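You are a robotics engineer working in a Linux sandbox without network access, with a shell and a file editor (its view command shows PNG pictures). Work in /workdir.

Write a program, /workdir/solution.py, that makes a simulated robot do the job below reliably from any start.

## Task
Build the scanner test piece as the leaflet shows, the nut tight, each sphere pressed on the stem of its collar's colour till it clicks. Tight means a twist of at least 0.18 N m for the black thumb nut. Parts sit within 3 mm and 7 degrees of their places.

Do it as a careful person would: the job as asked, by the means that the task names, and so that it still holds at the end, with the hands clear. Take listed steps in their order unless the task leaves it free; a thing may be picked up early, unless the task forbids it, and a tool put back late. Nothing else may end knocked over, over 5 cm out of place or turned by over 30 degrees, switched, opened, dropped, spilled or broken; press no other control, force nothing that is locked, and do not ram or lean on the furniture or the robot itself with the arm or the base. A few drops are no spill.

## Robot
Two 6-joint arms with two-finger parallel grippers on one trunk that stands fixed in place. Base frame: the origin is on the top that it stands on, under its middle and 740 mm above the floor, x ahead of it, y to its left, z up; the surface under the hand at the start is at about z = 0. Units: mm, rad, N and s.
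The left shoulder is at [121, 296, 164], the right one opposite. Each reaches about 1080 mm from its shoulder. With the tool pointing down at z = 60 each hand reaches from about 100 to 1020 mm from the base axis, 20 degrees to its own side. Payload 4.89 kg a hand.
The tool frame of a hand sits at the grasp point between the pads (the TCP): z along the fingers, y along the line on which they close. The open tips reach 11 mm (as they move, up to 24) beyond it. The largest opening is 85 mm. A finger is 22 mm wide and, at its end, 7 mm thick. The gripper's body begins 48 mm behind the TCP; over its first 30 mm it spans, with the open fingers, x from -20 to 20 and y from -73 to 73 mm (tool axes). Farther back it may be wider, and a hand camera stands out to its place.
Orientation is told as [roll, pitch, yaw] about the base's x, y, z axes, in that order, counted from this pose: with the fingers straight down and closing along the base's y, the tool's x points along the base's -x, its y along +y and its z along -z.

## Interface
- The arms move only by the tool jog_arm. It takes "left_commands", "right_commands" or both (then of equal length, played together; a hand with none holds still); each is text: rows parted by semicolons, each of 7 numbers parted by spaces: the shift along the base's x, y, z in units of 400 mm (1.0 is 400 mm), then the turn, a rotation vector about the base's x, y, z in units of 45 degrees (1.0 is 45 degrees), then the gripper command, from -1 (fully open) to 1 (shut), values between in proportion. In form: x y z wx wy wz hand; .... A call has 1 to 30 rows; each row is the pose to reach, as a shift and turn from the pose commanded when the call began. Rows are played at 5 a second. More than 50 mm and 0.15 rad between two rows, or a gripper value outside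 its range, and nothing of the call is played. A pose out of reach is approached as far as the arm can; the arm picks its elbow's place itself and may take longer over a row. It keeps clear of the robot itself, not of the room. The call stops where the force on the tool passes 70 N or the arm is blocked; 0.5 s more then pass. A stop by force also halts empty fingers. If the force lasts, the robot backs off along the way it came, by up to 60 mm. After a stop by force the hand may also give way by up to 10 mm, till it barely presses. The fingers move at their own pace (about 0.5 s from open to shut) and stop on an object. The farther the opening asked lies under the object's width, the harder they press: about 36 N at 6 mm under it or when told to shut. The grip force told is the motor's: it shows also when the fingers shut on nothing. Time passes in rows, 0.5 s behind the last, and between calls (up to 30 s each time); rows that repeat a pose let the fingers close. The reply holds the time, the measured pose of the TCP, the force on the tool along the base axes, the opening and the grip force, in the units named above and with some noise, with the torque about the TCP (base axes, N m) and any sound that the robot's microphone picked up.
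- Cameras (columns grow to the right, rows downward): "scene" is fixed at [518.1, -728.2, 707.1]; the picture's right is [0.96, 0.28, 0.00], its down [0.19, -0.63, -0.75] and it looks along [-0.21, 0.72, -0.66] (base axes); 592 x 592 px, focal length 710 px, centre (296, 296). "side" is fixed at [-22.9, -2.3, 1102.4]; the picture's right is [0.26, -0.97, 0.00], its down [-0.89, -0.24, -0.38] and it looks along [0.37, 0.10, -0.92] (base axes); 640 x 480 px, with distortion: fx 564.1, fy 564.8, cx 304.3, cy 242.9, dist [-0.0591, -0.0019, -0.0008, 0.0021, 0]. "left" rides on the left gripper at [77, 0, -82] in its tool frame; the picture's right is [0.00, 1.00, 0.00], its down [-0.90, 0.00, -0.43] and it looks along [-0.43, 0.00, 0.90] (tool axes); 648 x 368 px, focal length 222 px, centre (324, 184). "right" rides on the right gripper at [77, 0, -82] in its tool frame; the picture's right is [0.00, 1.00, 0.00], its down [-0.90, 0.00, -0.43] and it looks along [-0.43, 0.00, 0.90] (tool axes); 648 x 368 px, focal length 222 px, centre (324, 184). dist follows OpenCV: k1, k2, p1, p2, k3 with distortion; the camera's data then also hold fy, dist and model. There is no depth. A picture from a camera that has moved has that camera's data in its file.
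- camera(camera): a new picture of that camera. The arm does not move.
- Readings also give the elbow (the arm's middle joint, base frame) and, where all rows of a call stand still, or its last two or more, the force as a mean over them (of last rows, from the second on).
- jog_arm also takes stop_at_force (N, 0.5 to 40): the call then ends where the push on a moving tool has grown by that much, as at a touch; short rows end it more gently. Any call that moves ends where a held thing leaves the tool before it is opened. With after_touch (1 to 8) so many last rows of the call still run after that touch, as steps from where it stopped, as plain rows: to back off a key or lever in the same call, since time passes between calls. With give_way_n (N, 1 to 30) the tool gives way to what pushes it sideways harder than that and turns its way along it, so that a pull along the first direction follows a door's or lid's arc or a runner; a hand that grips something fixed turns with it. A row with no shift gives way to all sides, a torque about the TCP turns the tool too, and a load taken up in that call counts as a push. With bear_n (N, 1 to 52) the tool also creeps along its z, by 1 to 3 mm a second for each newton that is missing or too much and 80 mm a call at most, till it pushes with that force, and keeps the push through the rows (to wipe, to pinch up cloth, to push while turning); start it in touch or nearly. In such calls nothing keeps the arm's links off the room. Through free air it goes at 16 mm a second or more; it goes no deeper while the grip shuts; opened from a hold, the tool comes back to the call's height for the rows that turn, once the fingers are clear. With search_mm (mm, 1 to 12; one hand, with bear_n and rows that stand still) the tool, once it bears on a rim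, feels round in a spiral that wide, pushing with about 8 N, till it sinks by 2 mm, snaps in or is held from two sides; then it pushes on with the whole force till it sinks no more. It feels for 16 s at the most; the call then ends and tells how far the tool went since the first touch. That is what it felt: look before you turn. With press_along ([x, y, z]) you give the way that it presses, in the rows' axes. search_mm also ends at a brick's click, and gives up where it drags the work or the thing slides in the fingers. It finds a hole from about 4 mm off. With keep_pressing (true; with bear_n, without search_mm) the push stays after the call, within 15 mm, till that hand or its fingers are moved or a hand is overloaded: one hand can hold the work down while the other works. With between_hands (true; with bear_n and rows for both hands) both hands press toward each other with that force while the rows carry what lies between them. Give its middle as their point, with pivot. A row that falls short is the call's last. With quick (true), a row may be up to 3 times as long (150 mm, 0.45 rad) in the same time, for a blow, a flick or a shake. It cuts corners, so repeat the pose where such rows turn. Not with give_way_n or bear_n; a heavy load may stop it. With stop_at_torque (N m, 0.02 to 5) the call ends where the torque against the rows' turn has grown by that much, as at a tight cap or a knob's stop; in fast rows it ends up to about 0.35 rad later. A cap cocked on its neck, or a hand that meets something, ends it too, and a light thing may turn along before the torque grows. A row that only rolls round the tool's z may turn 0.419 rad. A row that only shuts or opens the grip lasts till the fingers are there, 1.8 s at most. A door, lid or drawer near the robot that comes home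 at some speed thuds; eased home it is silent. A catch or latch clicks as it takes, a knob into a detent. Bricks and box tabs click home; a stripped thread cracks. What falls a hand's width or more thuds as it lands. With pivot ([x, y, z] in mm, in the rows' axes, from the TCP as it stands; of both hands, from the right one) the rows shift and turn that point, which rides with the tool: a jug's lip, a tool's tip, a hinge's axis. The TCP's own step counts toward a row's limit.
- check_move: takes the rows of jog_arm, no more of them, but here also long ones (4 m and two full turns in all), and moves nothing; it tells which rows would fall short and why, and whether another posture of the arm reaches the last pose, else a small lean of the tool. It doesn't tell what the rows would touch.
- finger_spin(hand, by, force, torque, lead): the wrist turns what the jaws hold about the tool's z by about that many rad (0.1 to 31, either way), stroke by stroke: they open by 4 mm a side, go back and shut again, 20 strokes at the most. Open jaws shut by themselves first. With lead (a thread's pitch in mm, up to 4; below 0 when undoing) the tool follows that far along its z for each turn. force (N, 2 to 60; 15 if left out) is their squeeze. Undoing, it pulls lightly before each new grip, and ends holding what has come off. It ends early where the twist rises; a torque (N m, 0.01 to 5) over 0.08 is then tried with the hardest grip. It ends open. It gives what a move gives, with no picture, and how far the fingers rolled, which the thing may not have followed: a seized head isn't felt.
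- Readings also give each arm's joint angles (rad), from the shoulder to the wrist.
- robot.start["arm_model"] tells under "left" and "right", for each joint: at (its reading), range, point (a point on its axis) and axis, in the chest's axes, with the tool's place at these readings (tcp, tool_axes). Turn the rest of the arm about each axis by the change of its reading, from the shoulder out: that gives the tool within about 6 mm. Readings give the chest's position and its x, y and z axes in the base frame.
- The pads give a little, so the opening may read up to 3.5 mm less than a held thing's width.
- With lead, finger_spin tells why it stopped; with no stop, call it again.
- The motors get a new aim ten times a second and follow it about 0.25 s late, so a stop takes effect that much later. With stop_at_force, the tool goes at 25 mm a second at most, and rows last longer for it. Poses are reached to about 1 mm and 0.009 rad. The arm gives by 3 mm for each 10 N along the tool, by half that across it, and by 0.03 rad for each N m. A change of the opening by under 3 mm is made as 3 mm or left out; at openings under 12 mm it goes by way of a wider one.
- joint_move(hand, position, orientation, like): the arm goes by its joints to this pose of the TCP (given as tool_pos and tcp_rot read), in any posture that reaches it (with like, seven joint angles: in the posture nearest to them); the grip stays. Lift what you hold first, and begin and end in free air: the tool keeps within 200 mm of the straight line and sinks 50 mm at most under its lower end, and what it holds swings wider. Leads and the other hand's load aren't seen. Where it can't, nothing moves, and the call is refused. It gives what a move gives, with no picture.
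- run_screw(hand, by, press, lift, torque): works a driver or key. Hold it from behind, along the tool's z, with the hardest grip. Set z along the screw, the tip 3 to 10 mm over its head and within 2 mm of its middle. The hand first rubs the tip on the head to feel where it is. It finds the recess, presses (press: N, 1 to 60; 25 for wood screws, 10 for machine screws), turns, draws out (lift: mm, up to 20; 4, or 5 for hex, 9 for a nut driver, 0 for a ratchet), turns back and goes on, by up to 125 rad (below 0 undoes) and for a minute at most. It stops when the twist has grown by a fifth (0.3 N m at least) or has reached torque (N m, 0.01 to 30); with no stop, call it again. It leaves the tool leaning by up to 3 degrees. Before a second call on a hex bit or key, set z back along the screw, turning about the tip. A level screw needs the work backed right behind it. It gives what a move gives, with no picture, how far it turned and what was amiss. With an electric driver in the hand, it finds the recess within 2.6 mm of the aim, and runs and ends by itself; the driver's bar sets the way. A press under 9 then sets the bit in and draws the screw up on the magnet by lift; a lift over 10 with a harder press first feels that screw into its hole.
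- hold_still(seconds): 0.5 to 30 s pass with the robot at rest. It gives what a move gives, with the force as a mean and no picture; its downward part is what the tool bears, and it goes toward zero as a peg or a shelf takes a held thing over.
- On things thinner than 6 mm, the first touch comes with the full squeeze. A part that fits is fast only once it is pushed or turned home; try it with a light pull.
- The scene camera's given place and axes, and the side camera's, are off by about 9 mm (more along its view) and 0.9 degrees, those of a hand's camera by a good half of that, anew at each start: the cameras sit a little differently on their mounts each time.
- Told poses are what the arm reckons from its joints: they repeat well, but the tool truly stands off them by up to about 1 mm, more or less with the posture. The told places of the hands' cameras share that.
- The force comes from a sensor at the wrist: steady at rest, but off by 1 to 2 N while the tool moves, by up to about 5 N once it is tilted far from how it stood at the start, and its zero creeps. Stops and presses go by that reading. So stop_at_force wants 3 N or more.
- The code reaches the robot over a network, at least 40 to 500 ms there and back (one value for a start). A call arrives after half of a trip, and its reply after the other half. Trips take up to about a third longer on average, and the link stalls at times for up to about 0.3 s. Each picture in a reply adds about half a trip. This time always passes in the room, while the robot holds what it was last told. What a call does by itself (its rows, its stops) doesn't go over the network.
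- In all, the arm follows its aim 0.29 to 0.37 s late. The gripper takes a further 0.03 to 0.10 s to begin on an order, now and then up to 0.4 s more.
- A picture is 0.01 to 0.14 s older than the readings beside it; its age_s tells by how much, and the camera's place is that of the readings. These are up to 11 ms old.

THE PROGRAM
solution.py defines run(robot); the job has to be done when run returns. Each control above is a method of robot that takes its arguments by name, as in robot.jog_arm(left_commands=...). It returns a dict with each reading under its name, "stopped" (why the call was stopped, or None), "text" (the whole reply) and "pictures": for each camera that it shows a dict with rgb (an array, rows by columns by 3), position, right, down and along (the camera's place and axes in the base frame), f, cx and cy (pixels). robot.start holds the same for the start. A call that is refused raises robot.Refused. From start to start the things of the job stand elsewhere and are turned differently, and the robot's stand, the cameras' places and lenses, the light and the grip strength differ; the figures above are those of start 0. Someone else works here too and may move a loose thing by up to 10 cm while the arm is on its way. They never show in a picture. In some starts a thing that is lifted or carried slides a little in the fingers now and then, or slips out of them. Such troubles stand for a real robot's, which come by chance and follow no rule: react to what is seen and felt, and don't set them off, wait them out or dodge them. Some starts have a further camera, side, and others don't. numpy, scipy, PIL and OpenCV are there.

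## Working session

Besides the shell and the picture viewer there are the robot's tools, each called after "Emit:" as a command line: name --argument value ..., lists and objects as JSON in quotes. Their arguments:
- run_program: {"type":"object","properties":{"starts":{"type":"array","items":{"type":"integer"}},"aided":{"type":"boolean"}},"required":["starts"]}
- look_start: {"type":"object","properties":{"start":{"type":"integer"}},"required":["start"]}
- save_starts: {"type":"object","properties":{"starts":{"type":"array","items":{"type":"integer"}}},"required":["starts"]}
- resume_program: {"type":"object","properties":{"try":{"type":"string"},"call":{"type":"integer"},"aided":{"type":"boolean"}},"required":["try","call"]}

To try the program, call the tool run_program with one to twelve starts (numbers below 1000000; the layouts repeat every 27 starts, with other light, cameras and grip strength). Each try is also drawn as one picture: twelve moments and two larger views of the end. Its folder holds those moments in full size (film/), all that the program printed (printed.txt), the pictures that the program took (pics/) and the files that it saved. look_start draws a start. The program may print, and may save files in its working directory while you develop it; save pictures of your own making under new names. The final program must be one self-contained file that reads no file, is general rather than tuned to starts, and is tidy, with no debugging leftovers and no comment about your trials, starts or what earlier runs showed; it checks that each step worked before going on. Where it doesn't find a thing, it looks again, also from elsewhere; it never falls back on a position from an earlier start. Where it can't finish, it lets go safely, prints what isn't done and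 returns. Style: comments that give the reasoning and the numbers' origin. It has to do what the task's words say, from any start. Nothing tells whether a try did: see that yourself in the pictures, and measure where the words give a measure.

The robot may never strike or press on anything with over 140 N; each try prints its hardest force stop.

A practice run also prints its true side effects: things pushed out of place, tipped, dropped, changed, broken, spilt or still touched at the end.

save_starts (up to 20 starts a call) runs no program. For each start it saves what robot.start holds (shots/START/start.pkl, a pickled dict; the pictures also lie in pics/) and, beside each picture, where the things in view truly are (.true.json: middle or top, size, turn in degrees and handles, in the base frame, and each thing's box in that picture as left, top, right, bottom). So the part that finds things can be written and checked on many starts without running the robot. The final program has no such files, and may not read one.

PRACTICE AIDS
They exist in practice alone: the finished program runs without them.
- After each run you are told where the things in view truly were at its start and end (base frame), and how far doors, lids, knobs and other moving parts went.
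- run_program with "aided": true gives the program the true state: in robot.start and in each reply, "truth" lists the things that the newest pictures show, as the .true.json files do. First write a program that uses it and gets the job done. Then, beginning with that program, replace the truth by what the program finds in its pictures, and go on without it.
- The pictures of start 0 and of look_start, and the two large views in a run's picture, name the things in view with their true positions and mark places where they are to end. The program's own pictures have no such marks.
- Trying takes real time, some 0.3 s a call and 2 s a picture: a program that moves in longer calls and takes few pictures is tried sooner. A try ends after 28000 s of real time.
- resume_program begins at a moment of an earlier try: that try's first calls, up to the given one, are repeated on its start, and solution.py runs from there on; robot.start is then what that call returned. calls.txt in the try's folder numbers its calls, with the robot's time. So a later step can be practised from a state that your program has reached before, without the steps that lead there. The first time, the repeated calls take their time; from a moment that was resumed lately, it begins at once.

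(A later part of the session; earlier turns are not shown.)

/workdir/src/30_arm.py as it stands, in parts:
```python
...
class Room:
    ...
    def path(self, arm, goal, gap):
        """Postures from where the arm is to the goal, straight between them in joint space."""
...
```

Emit:
run_program --starts '[0,1,2,3,4,5,6,7,8]'

```text
start 0: the program ran to its end; ended at 52 s after 31 calls; force stops 0; side effects: none; picture: runs/010_start0/film.png
truly, at the start (base frame, mm): test piece base middle [286.0, 19.0, 35.0], turned 10.0 degrees; red stem middle [267.0, 398.0, 35.0], turned 37.0 degrees; yellow stem middle [449.0, 377.0, 44.0], turned -91.0 degrees; green stem middle [447.0, 215.0, 53.0], turned -91.0 degrees; blue stem middle [448.0, 323.0, 62.0], turned -91.0 degrees; large step plate middle [240.0, -266.0, 13.0], turned -6.0 degrees; medium step plate middle [438.0, -141.0, 13.0], turned 161.0 degrees; small step plate middle [268.0, -359.0, 11.0], turned -35.0 degrees; gauge cone middle [216.0, -196.0, 27.0], turned -38.0 degrees; red collar sphere middle [397.0, 288.0, 20.0], turned -129.0 degrees; yellow collar sphere middle [319.0, 316.0, 22.0], turned 143.0 degrees; green collar sphere middle [293.0, 190.0, 24.0], turned -57.0 degrees; blue collar sphere middle [358.0, 216.0, 32.0], turned -161.0 degrees; black thumb nut middle [398.0, -252.0, 17.0], turned 105.0 degrees; test piece leaflet middle [623.0, -72.0, 133.0], turned -94.0 degrees; sphere parts board middle [363.0, 297.0, 12.0], turned -91.0 degrees
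truly, at the end (base frame, mm): test piece base middle [286.0, 19.0, 35.0], turned 10.0 degrees; red stem middle [267.0, 398.0, 35.0], turned 37.0 degrees; yellow stem middle [449.0, 377.0, 44.0], turned -91.0 degrees; green stem middle [447.0, 215.0, 53.0], turned -91.0 degrees; blue stem middle [448.0, 323.0, 62.0], turned -91.0 degrees; large step plate middle [240.0, -266.0, 13.0], turned -6.0 degrees; medium step plate middle [438.0, -141.0, 13.0], turned 161.0 degrees; small step plate middle [268.0, -359.0, 11.0], turned -35.0 degrees; gauge cone middle [216.0, -196.0, 27.0], turned -38.0 degrees; red collar sphere middle [397.0, 288.0, 20.0], turned -129.0 degrees; yellow collar sphere middle [319.0, 316.0, 22.0], turned 143.0 degrees; green collar sphere middle [293.0, 190.0, 24.0], turned -57.0 degrees; blue collar sphere middle [358.0, 216.0, 32.0], turned -161.0 degrees; black thumb nut middle [398.0, -252.0, 17.0], turned 105.0 degrees; sphere parts board middle [363.0, 297.0, 12.0], turned -91.0 degrees; gauge parts board middle [356.0, -243.0, 4.0], turned -94.0 degrees
left 330 400 [-0.2 -0.1  0.2] 7.0
left 330 130 [ 0.2 -0.1  0.3] 10.2
left 330 -20 [-0.2  0.1 -0.1] 12.8
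left 280 60 [0.  0.2 0.4] 17.5
left 210 170 [ 0.1  0.2 -0.1] 19.8
left 250 390 [ 0.4 -0.2 -0.3] 21.8
right 330 400 [-0.1  0.1 -0.2] 24.4
right 330 130 [-0.2 -0.2 -0.1] 26.3
right 330 -20 [-0.3 -0.2  0.1] 28.2
right 280 60 [-0.1  0.1  0.2] 32.6
right 210 170 [-0.1 -0.2 -0.1] 34.6
right 250 390 [-0.4  0.1 -0. ] 36.7

start 1: the program ran to its end; ended at 54 s after 31 calls; force stops 0; side effects: none; picture: runs/010_start1/film.png
truly, at the start (base frame, mm): test piece base middle [325.0, 69.0, 35.0], turned -91.0 degrees; red stem middle [217.0, 445.0, 35.0], turned -166.0 degrees; yellow stem middle [399.0, 421.0, 44.0], turned -90.0 degrees; green stem middle [399.0, 259.0, 53.0], turned -90.0 degrees; blue stem middle [399.0, 367.0, 62.0], turned -90.0 degrees; large step plate middle [337.0, -288.0, 13.0], turned -174.0 degrees; medium step plate middle [234.0, -115.0, 13.0], turned 159.0 degrees; small step plate middle [450.0, -239.0, 11.0], turned 143.0 degrees; gauge cone middle [170.0, -277.0, 27.0], turned -87.0 degrees; red collar sphere middle [208.0, 285.0, 20.0], turned 128.0 degrees; yellow collar sphere middle [392.0, 537.0, 14.0], turned 136.0 degrees; green collar sphere middle [429.0, 325.0, 25.0], turned 179.0 degrees; blue collar sphere middle [265.0, 318.0, 32.0], turned 25.0 degrees; black thumb nut middle [433.0, -133.0, 17.0], turned -125.0 degrees; test piece leaflet middle [578.0, 47.0, 133.0], turned -91.0 degrees; sphere parts board middle [314.0, 340.0, 12.0], turned -90.0 degrees
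truly, at the end (base frame, mm): test piece base middle [325.0, 69.0, 35.0], turned -91.0 degrees; red stem middle [217.0, 445.0, 35.0], turned -166.0 degrees; yellow stem middle [399.0, 421.0, 44.0], turned -90.0 degrees; green stem middle [399.0, 259.0, 53.0], turned -90.0 degrees; blue stem middle [399.0, 367.0, 62.0], turned -90.0 degrees; large step plate middle [337.0, -288.0, 13.0], turned -174.0 degrees; medium step plate middle [234.0, -115.0, 13.0], turned 159.0 degrees; small step plate middle [450.0, -239.0, 11.0], turned 143.0 degrees; gauge cone middle [170.0, -277.0, 27.0], turned -87.0 degrees; red collar sphere middle [208.0, 285.0, 20.0], turned 128.0 degrees; yellow collar sphere middle [392.0, 537.0, 14.0], turned 136.0 degrees; green collar sphere middle [429.0, 325.0, 25.0], turned 179.0 degrees; blue collar sphere middle [265.0, 318.0, 32.0], turned 25.0 degrees; black thumb nut middle [433.0, -133.0, 17.0], turned -125.0 degrees; sphere parts board middle [314.0, 340.0, 12.0], turned -90.0 degrees; gauge parts board middle [314.0, -220.0, 4.0], turned -90.0 degrees
left 330 400 [ 0.3  0.1 -0.2] 7.0
left 330 130 [-0.1 -0.1  0. ] 9.7
left 330 -20 [-0.3 -0.  -0. ] 12.6
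left 280 60 [ 0.5 -0.1  0.4] 18.4
left 210 170 [-0.1  0.  -0.3] 22.2
left 250 390 [-0.2 -0.1  0.1] 24.5
right 330 400 [-0.1 -0.1 -0.3] 28.5
right 330 130 [0.  0.3 0.1] 30.8
right 330 -20 [-0.2 -0.1  0.3] 34.2
right 280 60 [ 0.1 -0.2 -0.1] 39.6
right 210 170 [ 0.4 -0.2  0. ] 42.8
right 250 390 [ 0.1 -0.   0.4] 44.5

start 2: the program ran to its end; ended at 59 s after 32 calls; force stops 0; side effects: none; picture: runs/010_start2/film.png
truly, at the start (base frame, mm): test piece base middle [292.0, 9.0, 35.0], turned -144.0 degrees; red stem middle [478.0, 415.0, 27.0], turned -104.0 degrees; yellow stem middle [449.0, 371.0, 44.0], turned -90.0 degrees; green stem middle [449.0, 209.0, 53.0], turned -90.0 degrees; blue stem middle [449.0, 317.0, 62.0], turned -90.0 degrees; large step plate middle [444.0, -229.0, 13.0], turned 48.0 degrees; medium step plate middle [453.0, -380.0, 13.0], turned 129.0 degrees; small step plate middle [360.0, -364.0, 13.0], turned 129.0 degrees; gauge cone middle [273.0, -282.0, 30.0], turned 37.0 degrees; red collar sphere middle [486.0, 265.0, 20.0], turned -138.0 degrees; yellow collar sphere middle [350.0, 180.0, 22.0], turned -174.0 degrees; green collar sphere middle [303.0, 422.0, 16.0], turned 84.0 degrees; blue collar sphere middle [303.0, 284.0, 32.0], turned 27.0 degrees; black thumb nut middle [227.0, -197.0, 12.0], turned 157.0 degrees; test piece leaflet middle [607.0, 3.0, 133.0], turned -90.0 degrees; gauge parts board middle [364.0, -270.0, 4.0], turned -90.0 degrees
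truly, at the end (base frame, mm): test piece base middle [292.0, 9.0, 35.0], turned -144.0 degrees; red stem middle [478.0, 415.0, 27.0], turned -104.0 degrees; yellow stem middle [449.0, 371.0, 44.0], turned -90.0 degrees; green stem middle [449.0, 209.0, 53.0], turned -90.0 degrees; blue stem middle [449.0, 317.0, 62.0], turned -90.0 degrees; large step plate middle [444.0, -229.0, 13.0], turned 48.0 degrees; medium step plate middle [453.0, -380.0, 13.0], turned 129.0 degrees; small step plate middle [360.0, -364.0, 13.0], turned 129.0 degrees; gauge cone middle [273.0, -282.0, 30.0], turned 37.0 degrees; red collar sphere middle [486.0, 265.0, 20.0], turned -138.0 degrees; yellow collar sphere middle [350.0, 180.0, 22.0], turned -174.0 degrees; green collar sphere middle [303.0, 422.0, 16.0], turned 84.0 degrees; blue collar sphere middle [303.0, 284.0, 32.0], turned 27.0 degrees; black thumb nut middle [227.0, -197.0, 12.0], turned 157.0 degrees; sphere parts board middle [364.0, 290.0, 12.0], turned -90.0 degrees; gauge parts board middle [364.0, -270.0, 4.0], turned -90.0 degrees
left 330 400 [-0.2 -0.1  0.1] 7.5
left 330 130 [-0.3  0.2  0.1] 9.5
left 330 -20 [-0.1 -0.1 -0.5] 11.9
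left 280 60 [ 0.  -0.1  0.2] 15.5
left 210 170 [ 0.  -0.3 -0.1] 18.4
left 250 390 [-0.1  0.1  0.4] 19.9
right 330 400 [-0.3 -0.1  0.2] 23.6
right 330 130 [0.5 0.1 0.3] 25.2
right 330 -20 [-0.2  0.  -0.5] 27.4
right 280 60 [ 0.  -0.2 -0.3] 31.3
right 210 170 [-0.3  0.1  0. ] 33.5
right 250 390 [-0.1 -0.   0.3] 35.0

start 3: the program ran to its end; ended at 52 s after 30 calls; force stops 0; side effects: none; picture: runs/010_start3/film.png
truly, at the start (base frame, mm): test piece base middle [252.0, 30.0, 35.0], turned -25.0 degrees; red stem middle [227.0, 207.0, 35.0], turned -51.0 degrees; yellow stem middle [349.0, 371.0, 44.0], turned -90.0 degrees; green stem middle [349.0, 209.0, 53.0], turned -90.0 degrees; blue stem middle [349.0, 317.0, 62.0], turned -90.0 degrees; large step plate middle [255.0, -343.0, 13.0], turned -10.0 degrees; medium step plate middle [263.0, -232.0, 13.0], turned -112.0 degrees; small step plate middle [364.0, -360.0, 11.0], turned 61.0 degrees; gauge cone middle [181.0, -338.0, 30.0], turned 168.0 degrees; red collar sphere middle [147.0, 225.0, 20.0], turned 85.0 degrees; yellow collar sphere middle [517.0, 334.0, 14.0], turned -35.0 degrees; green collar sphere middle [280.0, 385.0, 24.0], turned -98.0 degrees; blue collar sphere middle [191.0, 536.0, 18.0], turned -4.0 degrees; black thumb nut middle [184.0, -150.0, 17.0], turned -134.0 degrees; test piece leaflet middle [526.0, -2.0, 133.0], turned -91.0 degrees; sphere parts board middle [264.0, 290.0, 12.0], turned -90.0 degrees
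truly, at the end (base frame, mm): test piece base middle [252.0, 30.0, 35.0], turned -25.0 degrees; red stem middle [227.0, 207.0, 35.0], turned -51.0 degrees; yellow stem middle [349.0, 371.0, 44.0], turned -90.0 degrees; green stem middle [349.0, 209.0, 53.0], turned -90.0 degrees; blue stem middle [349.0, 317.0, 62.0], turned -90.0 degrees; large step plate middle [255.0, -343.0, 13.0], turned -10.0 degrees; medium step plate middle [263.0, -232.0, 13.0], turned -112.0 degrees; small step plate middle [364.0, -360.0, 11.0], turned 61.0 degrees; gauge cone middle [181.0, -338.0, 30.0], turned 168.0 degrees; red collar sphere middle [147.0, 225.0, 20.0], turned 85.0 degrees; yellow collar sphere middle [517.0, 334.0, 14.0], turned -35.0 degrees; green collar sphere middle [280.0, 385.0, 24.0], turned -98.0 degrees; blue collar sphere middle [191.0, 536.0, 18.0], turned -4.0 degrees; black thumb nut middle [184.0, -150.0, 17.0], turned -134.0 degrees; sphere parts board middle [264.0, 290.0, 12.0], turned -90.0 degrees; gauge parts board middle [235.0, -246.0, 4.0], turned -87.0 degrees
left 330 400 [ 0.1  0.  -0.3] 5.2
left 330 130 [-0.1 -0.1  0.3] 7.1
left 330 -20 [-0.3  0.2  0.1] 10.6
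left 280 60 [ 0.1 -0.3 -0.3] 15.3
left 210 170 [-0.1 -0.1 -0. ] 17.9
left 250 390 [-0.3 -0.1  0.3] 19.4
right 330 400 [ 0.1  0.4 -0. ] 22.7
right 330 130 [ 0.2 -0.3  0.3] 25.0
right 330 -20 [-0.1  0.1 -0.3] 27.5
right 280 60 [-0.2 -0.3  0.3] 31.6
right 210 170 [ 0.   0.1 -0.1] 33.6
right 250 390 [ 0.  -0.2  0.2] 35.2

start 4: the program ran to its end; ended at 57 s after 31 calls; force stops 0; side effects: none; picture: runs/010_start4/film.png
truly, at the start (base frame, mm): test piece base middle [310.0, 94.0, 35.0], turned -28.0 degrees; red stem middle [290.0, 434.0, 35.0], turned 121.0 degrees; yellow stem middle [430.0, 488.0, 44.0], turned -86.0 degrees; green stem middle [440.0, 326.0, 53.0], turned -86.0 degrees; blue stem middle [433.0, 434.0, 62.0], turned -86.0 degrees; large step plate middle [293.0, -265.0, 13.0], turned -154.0 degrees; medium step plate middle [369.0, -274.0, 13.0], turned 15.0 degrees; small step plate middle [497.0, -218.0, 10.0], turned 160.0 degrees; gauge cone middle [353.0, -186.0, 30.0], turned -7.0 degrees; red collar sphere middle [418.0, 217.0, 12.0], turned -155.0 degrees; yellow collar sphere middle [474.0, 430.0, 22.0], turned -99.0 degrees; green collar sphere middle [401.0, 304.0, 24.0], turned 84.0 degrees; blue collar sphere middle [349.0, 474.0, 32.0], turned 100.0 degrees; black thumb nut middle [454.0, -293.0, 17.0], turned -78.0 degrees; sphere parts board middle [350.0, 402.0, 12.0], turned -86.0 degrees; test piece leaflet middle [615.0, 146.0, 133.0], turned -90.0 degrees
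truly, at the end (base frame, mm): test piece base middle [310.0, 94.0, 35.0], turned -28.0 degrees; red stem middle [290.0, 434.0, 35.0], turned 121.0 degrees; yellow stem middle [430.0, 488.0, 44.0], turned -86.0 degrees; green stem middle [440.0, 326.0, 53.0], turned -86.0 degrees; blue stem middle [433.0, 434.0, 62.0], turned -86.0 degrees; large step plate middle [293.0, -265.0, 13.0], turned -154.0 degrees; medium step plate middle [369.0, -274.0, 13.0], turned 15.0 degrees; small step plate middle [497.0, -218.0, 10.0], turned 160.0 degrees; gauge cone middle [353.0, -186.0, 30.0], turned -7.0 degrees; red collar sphere middle [418.0, 217.0, 12.0], turned -155.0 degrees; yellow collar sphere middle [474.0, 430.0, 22.0], turned -99.0 degrees; green collar sphere middle [401.0, 304.0, 24.0], turned 84.0 degrees; blue collar sphere middle [349.0, 474.0, 32.0], turned 100.0 degrees; black thumb nut middle [454.0, -293.0, 17.0], turned -78.0 degrees; sphere parts board middle [350.0, 402.0, 12.0], turned -86.0 degrees; gauge parts board middle [355.0, -208.0, 4.0], turned -84.0 degrees
left 330 400 [-0.   0.1 -0.2] 7.8
left 330 130 [0.  0.1 0.2] 10.6
left 330 -20 [ 0.   0.1 -0.1] 13.5
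left 280 60 [ 0.3  0.  -0.1] 19.6
left 210 170 [0.3 0.5 0.1] 23.3
left 250 390 [-0.1 -0.2 -0.1] 25.9
right 330 400 [-0.5 -0.1 -0.4] 30.2
right 330 130 [0.4 0.3 0.1] 32.7
right 330 -20 [-0.1  0.   0.2] 35.7
right 280 60 [ 0.3  0.4 -0.1] 40.8
right 210 170 [0.2 0.1 0. ] 43.5
right 250 390 [ 0.3 -0.3 -0.1] 45.2

start 5: the program ran to its end; ended at 56 s after 32 calls; force stops 0; side effects: none; picture: runs/010_start5/film.png
truly, at the start (base frame, mm): test piece base middle [279.0, 6.0, 35.0], turned -8.0 degrees; red stem middle [220.0, 419.0, 7.0], turned 21.0 degrees; yellow stem middle [437.0, 364.0, 44.0], turned -87.0 degrees; green stem middle [444.0, 202.0, 53.0], turned -87.0 degrees; blue stem middle [440.0, 310.0, 62.0], turned -87.0 degrees; large step plate middle [504.0, -272.0, 10.0], turned -142.0 degrees; medium step plate middle [246.0, -397.0, 9.0], turned 100.0 degrees; small step plate middle [338.0, -141.0, 11.0], turned -76.0 degrees; gauge cone middle [294.0, -236.0, 30.0], turned 25.0 degrees; red collar sphere middle [408.0, 205.0, 20.0], turned 105.0 degrees; yellow collar sphere middle [339.0, 212.0, 22.0], turned -44.0 degrees; green collar sphere middle [245.0, 157.0, 23.0], turned -71.0 degrees; blue collar sphere middle [389.0, 319.0, 32.0], turned 18.0 degrees; black thumb nut middle [485.0, -365.0, 13.0], turned 151.0 degrees; test piece leaflet middle [608.0, 99.0, 133.0], turned -91.0 degrees; gauge parts board middle [355.0, -263.0, 4.0], turned -94.0 degrees
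truly, at the end (base frame, mm): test piece base middle [279.0, 6.0, 35.0], turned -8.0 degrees; red stem middle [220.0, 419.0, 7.0], turned 21.0 degrees; yellow stem middle [437.0, 364.0, 44.0], turned -87.0 degrees; green stem middle [444.0, 202.0, 53.0], turned -87.0 degrees; blue stem middle [440.0, 310.0, 62.0], turned -87.0 degrees; large step plate middle [504.0, -272.0, 10.0], turned -142.0 degrees; medium step plate middle [246.0, -397.0, 9.0], turned 100.0 degrees; small step plate middle [338.0, -141.0, 11.0], turned -76.0 degrees; gauge cone middle [294.0, -236.0, 30.0], turned 25.0 degrees; red collar sphere middle [408.0, 205.0, 20.0], turned 105.0 degrees; yellow collar sphere middle [339.0, 212.0, 22.0], turned -44.0 degrees; green collar sphere middle [245.0, 157.0, 23.0], turned -71.0 degrees; blue collar sphere middle [389.0, 319.0, 32.0], turned 18.0 degrees; black thumb nut middle [485.0, -365.0, 13.0], turned 151.0 degrees; sphere parts board middle [356.0, 279.0, 12.0], turned -87.0 degrees; gauge parts board middle [355.0, -263.0, 4.0], turned -94.0 degrees
left 330 400 [0.4 0.1 0.1] 9.8
left 330 130 [ 0.  -0.2 -0.3] 11.8
left 330 -20 [ 0.  -0.1 -0.4] 14.3
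left 280 60 [-0.1  0.   0.2] 18.8
left 210 170 [ 0.  -0.1  0. ] 21.0
left 250 390 [-0.2 -0.2 -0. ] 22.7
right 330 400 [-0.   0.1 -0.1] 25.9
right 330 130 [ 0.1 -0.3  0.2] 27.7
right 330 -20 [-0.5 -0.1 -0. ] 30.1
right 280 60 [ 0.3 -0.2 -0.2] 34.0
right 210 170 [-0.3  0.2  0.3] 36.4
right 250 390 [-0.4  0.1 -0.4] 38.2

start 6: the program ran to its end; ended at 54 s after 30 calls; force stops 0; side effects: none; picture: runs/010_start6/film.png
truly, at the start (base frame, mm): test piece base middle [335.0, 109.0, 35.0], turned -112.0 degrees; red stem middle [434.0, 389.0, 35.0], turned -51.0 degrees; yellow stem middle [453.0, 474.0, 44.0], turned -94.0 degrees; green stem middle [441.0, 312.0, 53.0], turned -94.0 degrees; blue stem middle [449.0, 420.0, 62.0], turned -94.0 degrees; large step plate middle [466.0, -287.0, 12.0], turned -16.0 degrees; medium step plate middle [259.0, -161.0, 13.0], turned 82.0 degrees; small step plate middle [399.0, -102.0, 13.0], turned 115.0 degrees; gauge cone middle [349.0, -212.0, 30.0], turned 38.0 degrees; red collar sphere middle [329.0, 500.0, 20.0], turned -56.0 degrees; yellow collar sphere middle [276.0, 487.0, 22.0], turned 143.0 degrees; green collar sphere middle [400.0, 370.0, 24.0], turned -29.0 degrees; blue collar sphere middle [285.0, 338.0, 32.0], turned -109.0 degrees; black thumb nut middle [331.0, -121.0, 17.0], turned -138.0 degrees; test piece leaflet middle [628.0, 76.0, 133.0], turned -88.0 degrees; sphere parts board middle [362.0, 399.0, 12.0], turned -94.0 degrees
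truly, at the end (base frame, mm): test piece base middle [335.0, 109.0, 35.0], turned -112.0 degrees; red stem middle [434.0, 389.0, 35.0], turned -51.0 degrees; yellow stem middle [453.0, 474.0, 44.0], turned -94.0 degrees; green stem middle [441.0, 312.0, 53.0], turned -94.0 degrees; blue stem middle [449.0, 420.0, 62.0], turned -94.0 degrees; large step plate middle [466.0, -287.0, 12.0], turned -16.0 degrees; medium step plate middle [259.0, -161.0, 13.0], turned 82.0 degrees; small step plate middle [399.0, -102.0, 13.0], turned 115.0 degrees; gauge cone middle [349.0, -212.0, 30.0], turned 38.0 degrees; red collar sphere middle [329.0, 500.0, 20.0], turned -56.0 degrees; yellow collar sphere middle [276.0, 487.0, 22.0], turned 143.0 degrees; green collar sphere middle [400.0, 370.0, 24.0], turned -29.0 degrees; blue collar sphere middle [285.0, 338.0, 32.0], turned -109.0 degrees; black thumb nut middle [331.0, -121.0, 17.0], turned -138.0 degrees; sphere parts board middle [362.0, 399.0, 12.0], turned -94.0 degrees; gauge parts board middle [364.0, -170.0, 4.0], turned -90.0 degrees
left 330 400 [-0.3  0.  -0.3] 5.8
left 330 130 [-0.1  0.   0. ] 8.3
left 330 -20 [-0.1  0.1 -0.3] 10.7
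left 280 60 [ 0.4 -0.3 -0.1] 14.9
left 210 170 [ 0.2 -0.1  0.4] 17.3
left 250 390 [-0.2  0.5  0.4] 19.3
right 330 400 [-0.4  0.  -0.1] 22.4
right 330 130 [-0.1 -0.  -0.1] 24.3
right 330 -20 [0.  0.1 0.1] 27.3
right 280 60 [ 0.1 -0.2  0.3] 31.6
right 210 170 [-0.2 -0.2  0.1] 34.5
right 250 390 [-0.1 -0.  -0.1] 36.3

start 7: the program ran to its end; ended at 54 s after 32 calls; force stops 0; side effects: none; picture: runs/010_start7/film.png
truly, at the start (base frame, mm): test piece base middle [344.0, 64.0, 35.0], turned -178.0 degrees; red stem middle [467.0, 211.0, 27.0], turned 1.0 degrees; yellow stem middle [449.0, 421.0, 44.0], turned -90.0 degrees; green stem middle [449.0, 259.0, 53.0], turned -90.0 degrees; blue stem middle [449.0, 367.0, 62.0], turned -90.0 degrees; large step plate middle [480.0, -300.0, 13.0], turned -114.0 degrees; medium step plate middle [342.0, -256.0, 13.0], turned 85.0 degrees; small step plate middle [331.0, -163.0, 13.0], turned -119.0 degrees; gauge cone middle [345.0, -322.0, 30.0], turned 85.0 degrees; red collar sphere middle [234.0, 212.0, 14.0], turned -106.0 degrees; yellow collar sphere middle [242.0, 477.0, 14.0], turned 40.0 degrees; green collar sphere middle [411.0, 246.0, 24.0], turned 17.0 degrees; blue collar sphere middle [324.0, 314.0, 32.0], turned -110.0 degrees; black thumb nut middle [277.0, -335.0, 13.0], turned -14.0 degrees; test piece leaflet middle [613.0, 12.0, 133.0], turned -89.0 degrees; gauge parts board middle [364.0, -209.0, 4.0], turned -87.0 degrees
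truly, at the end (base frame, mm): test piece base middle [344.0, 64.0, 35.0], turned -178.0 degrees; red stem middle [467.0, 211.0, 27.0], turned 1.0 degrees; yellow stem middle [449.0, 421.0, 44.0], turned -90.0 degrees; green stem middle [449.0, 259.0, 53.0], turned -90.0 degrees; blue stem middle [449.0, 367.0, 62.0], turned -90.0 degrees; large step plate middle [480.0, -300.0, 13.0], turned -114.0 degrees; medium step plate middle [342.0, -256.0, 13.0], turned 85.0 degrees; small step plate middle [331.0, -163.0, 13.0], turned -119.0 degrees; gauge cone middle [345.0, -322.0, 30.0], turned 85.0 degrees; red collar sphere middle [234.0, 212.0, 14.0], turned -106.0 degrees; yellow collar sphere middle [242.0, 477.0, 14.0], turned 40.0 degrees; green collar sphere middle [411.0, 246.0, 24.0], turned 17.0 degrees; blue collar sphere middle [324.0, 314.0, 32.0], turned -110.0 degrees; black thumb nut middle [277.0, -335.0, 13.0], turned -14.0 degrees; sphere parts board middle [364.0, 340.0, 12.0], turned -90.0 degrees; gauge parts board middle [364.0, -209.0, 4.0], turned -87.0 degrees
left 330 400 [ 0.1 -0.3 -0.2] 8.5
left 330 130 [ 0.1 -0.5  0.1] 11.5
left 330 -20 [-0.2 -0.4 -0.4] 14.5
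left 280 60 [0.1 0.1 0.2] 20.1
left 210 170 [ 0.2 -0.1 -0.3] 23.3
left 250 390 [-0.1  0.3  0.1] 25.9
right 330 400 [-0.1 -0.3 -0. ] 29.3
right 330 130 [ 0.2 -0.2  0.4] 31.7
right 330 -20 [-0.1  0.2 -0. ] 34.1
right 280 60 [ 0.5 -0.2  0.5] 39.2
right 210 170 [-0.2 -0.3  0. ] 41.6
right 250 390 [-0.1  0.1 -0.5] 43.4

start 8: the program ran to its end; ended at 53 s after 31 calls; force stops 0; side effects: none; picture: runs/010_start8/film.png
truly, at the start (base frame, mm): test piece base middle [221.0, 65.0, 35.0], turned -106.0 degrees; red stem middle [191.0, 252.0, 35.0], turned 78.0 degrees; yellow stem middle [399.0, 421.0, 44.0], turned -90.0 degrees; green stem middle [399.0, 259.0, 53.0], turned -90.0 degrees; blue stem middle [399.0, 367.0, 62.0], turned -90.0 degrees; large step plate middle [452.0, -325.0, 11.0], turned 179.0 degrees; medium step plate middle [218.0, -147.0, 13.0], turned 0.0 degrees; small step plate middle [416.0, -265.0, 13.0], turned -76.0 degrees; gauge cone middle [172.0, -249.0, 27.0], turned 34.0 degrees; red collar sphere middle [283.0, 335.0, 20.0], turned 90.0 degrees; yellow collar sphere middle [263.0, 279.0, 22.0], turned -42.0 degrees; green collar sphere middle [520.0, 449.0, 16.0], turned -147.0 degrees; blue collar sphere middle [218.0, 443.0, 32.0], turned 145.0 degrees; black thumb nut middle [179.0, -332.0, 13.0], turned -8.0 degrees; test piece leaflet middle [563.0, -36.0, 133.0], turned -90.0 degrees; sphere parts board middle [314.0, 340.0, 12.0], turned -90.0 degrees
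truly, at the end (base frame, mm): test piece base middle [221.0, 65.0, 35.0], turned -106.0 degrees; red stem middle [191.0, 252.0, 35.0], turned 78.0 degrees; yellow stem middle [399.0, 421.0, 44.0], turned -90.0 degrees; green stem middle [399.0, 259.0, 53.0], turned -90.0 degrees; blue stem middle [399.0, 367.0, 62.0], turned -90.0 degrees; large step plate middle [452.0, -325.0, 11.0], turned 179.0 degrees; medium step plate middle [218.0, -147.0, 13.0], turned 0.0 degrees; small step plate middle [416.0, -265.0, 13.0], turned -76.0 degrees; gauge cone middle [172.0, -249.0, 27.0], turned 34.0 degrees; red collar sphere middle [283.0, 335.0, 20.0], turned 90.0 degrees; yellow collar sphere middle [263.0, 279.0, 22.0], turned -42.0 degrees; green collar sphere middle [520.0, 449.0, 16.0], turned -147.0 degrees; blue collar sphere middle [218.0, 443.0, 32.0], turned 145.0 degrees; black thumb nut middle [179.0, -332.0, 13.0], turned -8.0 degrees; sphere parts board middle [314.0, 340.0, 12.0], turned -90.0 degrees; gauge parts board middle [318.0, -228.0, 4.0], turned -92.0 degrees
left 330 400 [-0.  -0.1 -0.3] 8.0
left 330 130 [ 0.1  0.  -0.1] 10.1
left 330 -20 [-0.3 -0.3  0.1] 13.1
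left 280 60 [-0.1  0.3 -0.1] 18.9
left 210 170 [ 0.  -0.3  0.3] 23.2
left 250 390 [-0.1  0.1 -0.2] 25.8
right 330 400 [-0.   0.3 -0.1] 29.3
right 330 130 [-0.1  0.2 -0.1] 31.6
right 330 -20 [-0.5  0.2 -0.3] 34.4
right 280 60 [0.2 0.1 0. ] 40.7
right 210 170 [ 0.3 -0.3  0.2] 43.0
right 250 390 [-0.1  0.2  0.2] 45.0
```

```bash
ls /workdir/runs
```

```text
003_start0
004_start0
005_start0
006_start26
007_start0
008_start26
009_start26
010_start0
010_start1
010_start2
010_start3
010_start4
010_start5
010_start6
010_start7
010_start8
```

```bash
cd /workdir && cat > dev/logs.py <<'E'
import pickle,json,glob,numpy as np
def load(run):
    out=[]
    with open(f'/workdir/runs/{run}/log.pkl','rb') as f:
        while True:
            try: out.append(pickle.load(f))
            except EOFError: return out
def pics(run):
    """(hand, picture, readings before it)"""
    res=[];last=None
    for name,kw,o in load(run):
        if name=='camera': res.append((kw['camera'],o['pictures'][kw['camera']],last))
        elif 'left_tool_pos' in o: last=o
    return res
def truth(s):
    th={}
    for k in (s%27,s%27+27):
        for f in glob.glob(f'/workdir/shots/{k}/pics/*.true.json'):
            for t in json.load(open(f))['things']: th.setdefault(t['name'],t)
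    return th
def sheet(ims,out,cols=3,scale=1.0):
    import cv2
    ims=[cv2.resize(np.clip(i,0,255).astype(np.uint8),None,fx=scale,fy=scale,interpolation=cv2.INTER_CUBIC) for i in ims]
    ims=[i if i.ndim==3 else np.dstack([i]*3) for i in ims]
    h=max(i.shape[0] for i in ims);w=max(i.shape[1] for i in ims)
    W=np.zeros((h*((len(ims)+cols-1)//cols),w*cols,3),np.uint8)
    for k,i in enumerate(ims): W[k//cols*h:k//cols*h+i.shape[0],k%cols*w:k%cols*w+i.shape[1]]=i
    cv2.imwrite(out,W[:,:,::-1])
E
python3 -c "
import sys; sys.path.insert(0,'dev')
from logs import *
sheet([p['rgb'] for h,p,o in pics('010_start3')],'v/a.png')
sheet([pics(f'010_start{s}')[k][1]['rgb'] for s in (1,2,4,5,6,8) for k in (1,10)],'v/b.png',cols=4,scale=0.75)
"
```

```text
(no output)
```

View /workdir/v/a.png

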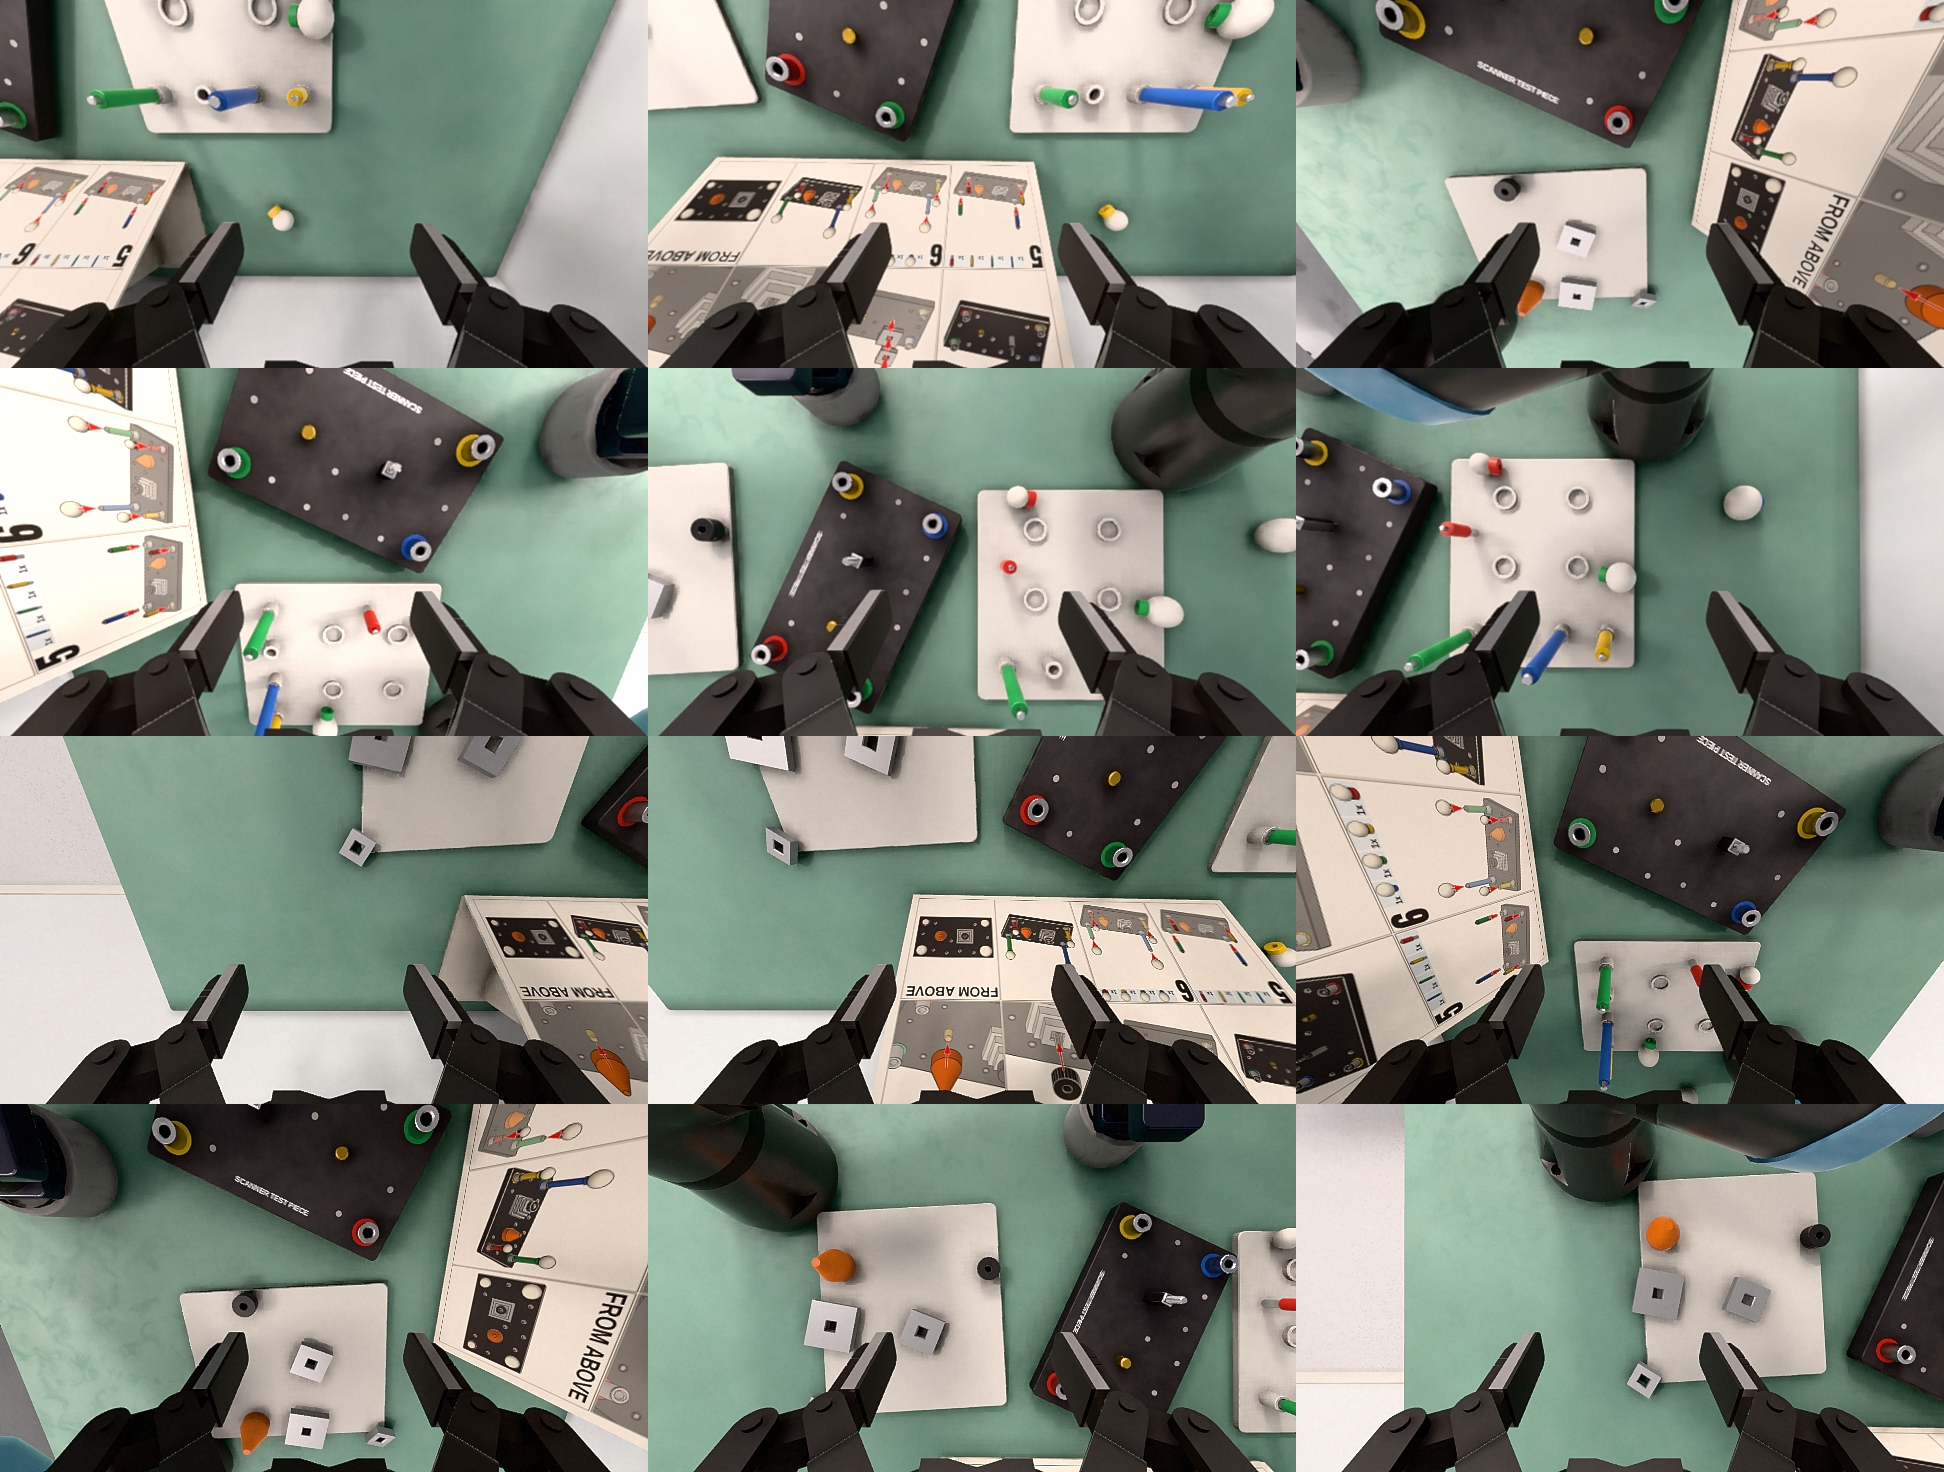

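View /workdir/v/b.png

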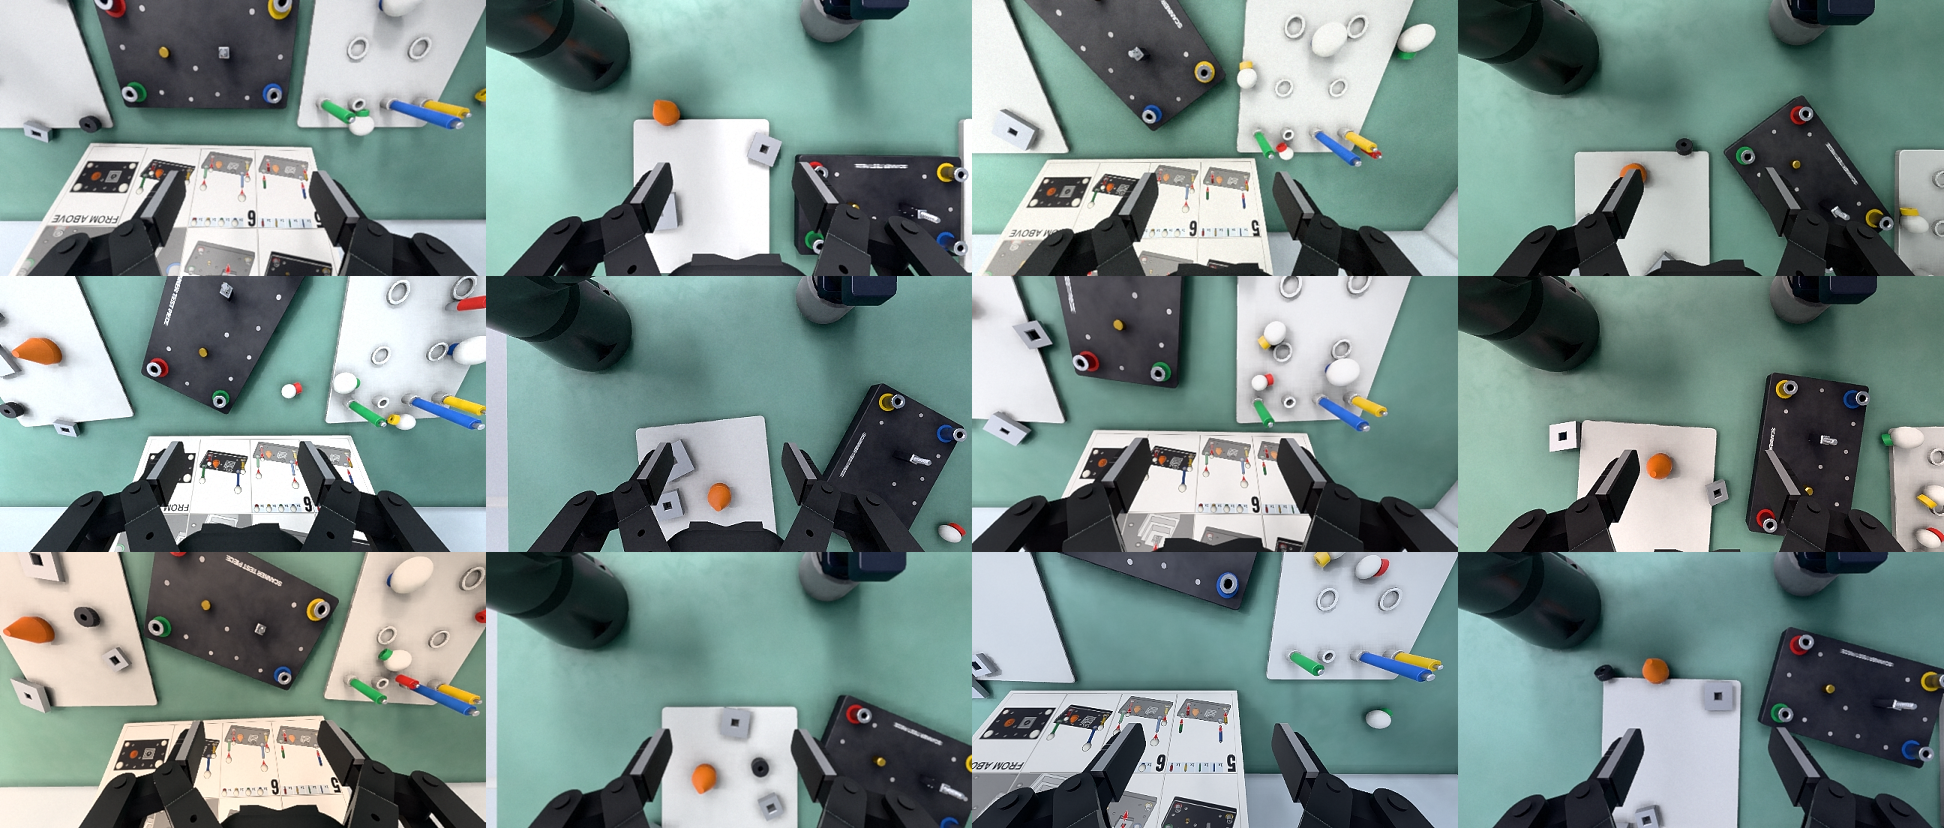

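```bash
cd /workdir && cat > dev/col.py <<'E'
import sys; sys.path.insert(0,'dev')
from logs import *
import cv2
def samp(P,X):
    d=np.array(X,float)-P['position']; u=P['cx']+P['f']*(d@P['right'])/(d@P['along']); v=P['cy']+P['f']*(d@P['down'])/(d@P['along'])
    return u,v
for s in range(9):
    ps=pics(f'010_start{s}')
    for hand in ('left','right'):
        T=[];W=[];V=[]
        for h,P,o in ps:
            if h!=hand: continue
            hsv=cv2.cvtColor(P['rgb'].astype(np.float32)/255,cv2.COLOR_RGB2HSV)
            m=(hsv[...,0]>100)&(hsv[...,0]<195)&(hsv[...,1]>.13)&(hsv[...,1]<.5)&(hsv[...,2]>.3)
            t=np.median(P['rgb'][m],0); T.append(t/t[1]); V.append(int(t[1]))
        T=np.array(T)
        P=[p for h,p,o in ps if h==hand][3]
        hsv=cv2.cvtColor(P['rgb'].astype(np.float32)/255,cv2.COLOR_RGB2HSV); m=(hsv[...,1]<.2)&(hsv[...,2]>.7)&(hsv[...,2]<.95); m[:200]=0; m[:,:250]=0; m[:,400:]=0
        w=np.median(P['rgb'][m],0)
        print(s,hand,T.mean(0).round(3),T.std(0).round(3),V,(w/w[1]).round(3),(T.mean(0)/(w/w[1])).round(3))
E
python3 dev/col.py
```

```text
0 left [0.756 1.    0.902] [0.022 0.    0.005] [163, 116, 157, 154, 167, 173] [1.022 1.    0.969] [0.74  1.    0.931]
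0 right [0.713 1.    0.954] [0.009 0.    0.004] [199, 186, 158, 165, 178, 195] [0.951 1.    1.022] [0.75  1.    0.933]
1 left [0.745 1.    0.945] [0.023 0.    0.006] [131, 135, 194, 163, 156, 149] [0.995 1.    1.018] [0.748 1.    0.928]
1 right [0.755 1.    0.948] [0.004 0.    0.004] [188, 180, 178, 163, 186, 190] [0.995 1.    1.018] [0.758 1.    0.93 ]
2 left [0.737 1.    0.911] [0.016 0.    0.006] [143, 150, 182, 141, 157, 141] [0.986 1.    0.982] [0.747 1.    0.928]
2 right [0.735 1.    0.918] [0.008 0.    0.006] [184, 173, 136, 157, 142, 172] [0.974 1.    0.987] [0.755 1.    0.93 ]
3 left [0.801 1.    0.881] [0.018 0.    0.007] [134, 139, 162, 171, 147, 130] [1.063 1.    0.952] [0.754 1.    0.925]
3 right [0.8   1.    0.871] [0.009 0.    0.003] [149, 151, 122, 142, 147, 164] [1.057 1.    0.943] [0.757 1.    0.923]
4 left [0.726 1.    0.956] [0.01  0.    0.004] [148, 165, 186, 180, 177, 157] [0.963 1.    1.032] [0.753 1.    0.927]
4 right [0.735 1.    0.968] [0.003 0.    0.004] [163, 160, 159, 155, 149, 145] [0.986 1.    1.047] [0.745 1.    0.925]
5 left [0.744 1.    0.941] [0.013 0.    0.003] [123, 139, 181, 143, 159, 135] [1.    1.    1.014] [0.744 1.    0.928]
5 right [0.789 1.    0.911] [0.01  0.    0.007] [159, 153, 129, 147, 139, 184] [1.051 1.    0.981] [0.751 1.    0.929]
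6 left [0.815 1.    0.86 ] [0.008 0.    0.005] [160, 142, 174, 147, 161, 168] [1.054 1.    0.913] [0.773 1.    0.942]
6 right [0.74  1.    0.947] [0.008 0.    0.003] [169, 172, 157, 171, 167, 163] [0.991 1.    1.017] [0.746 1.    0.931]
7 left [0.691 1.    0.97 ] [0.021 0.    0.003] [124, 122, 168, 156, 190, 156] [0.943 1.    1.043] [0.733 1.    0.93 ]
7 right [0.675 1.    0.97 ] [0.003 0.    0.004] [140, 128, 123, 130, 139, 153] [0.919 1.    1.043] [0.735 1.    0.93 ]
8 left [0.718 1.    0.989] [0.024 0.    0.008] [155, 139, 174, 154, 164, 144] [0.961 1.    1.053] [0.747 1.    0.939]
8 right [0.731 1.    0.994] [0.006 0.    0.005] [171, 184, 147, 161, 144, 179] [0.981 1.    1.07 ] [0.745 1.    0.929]
```

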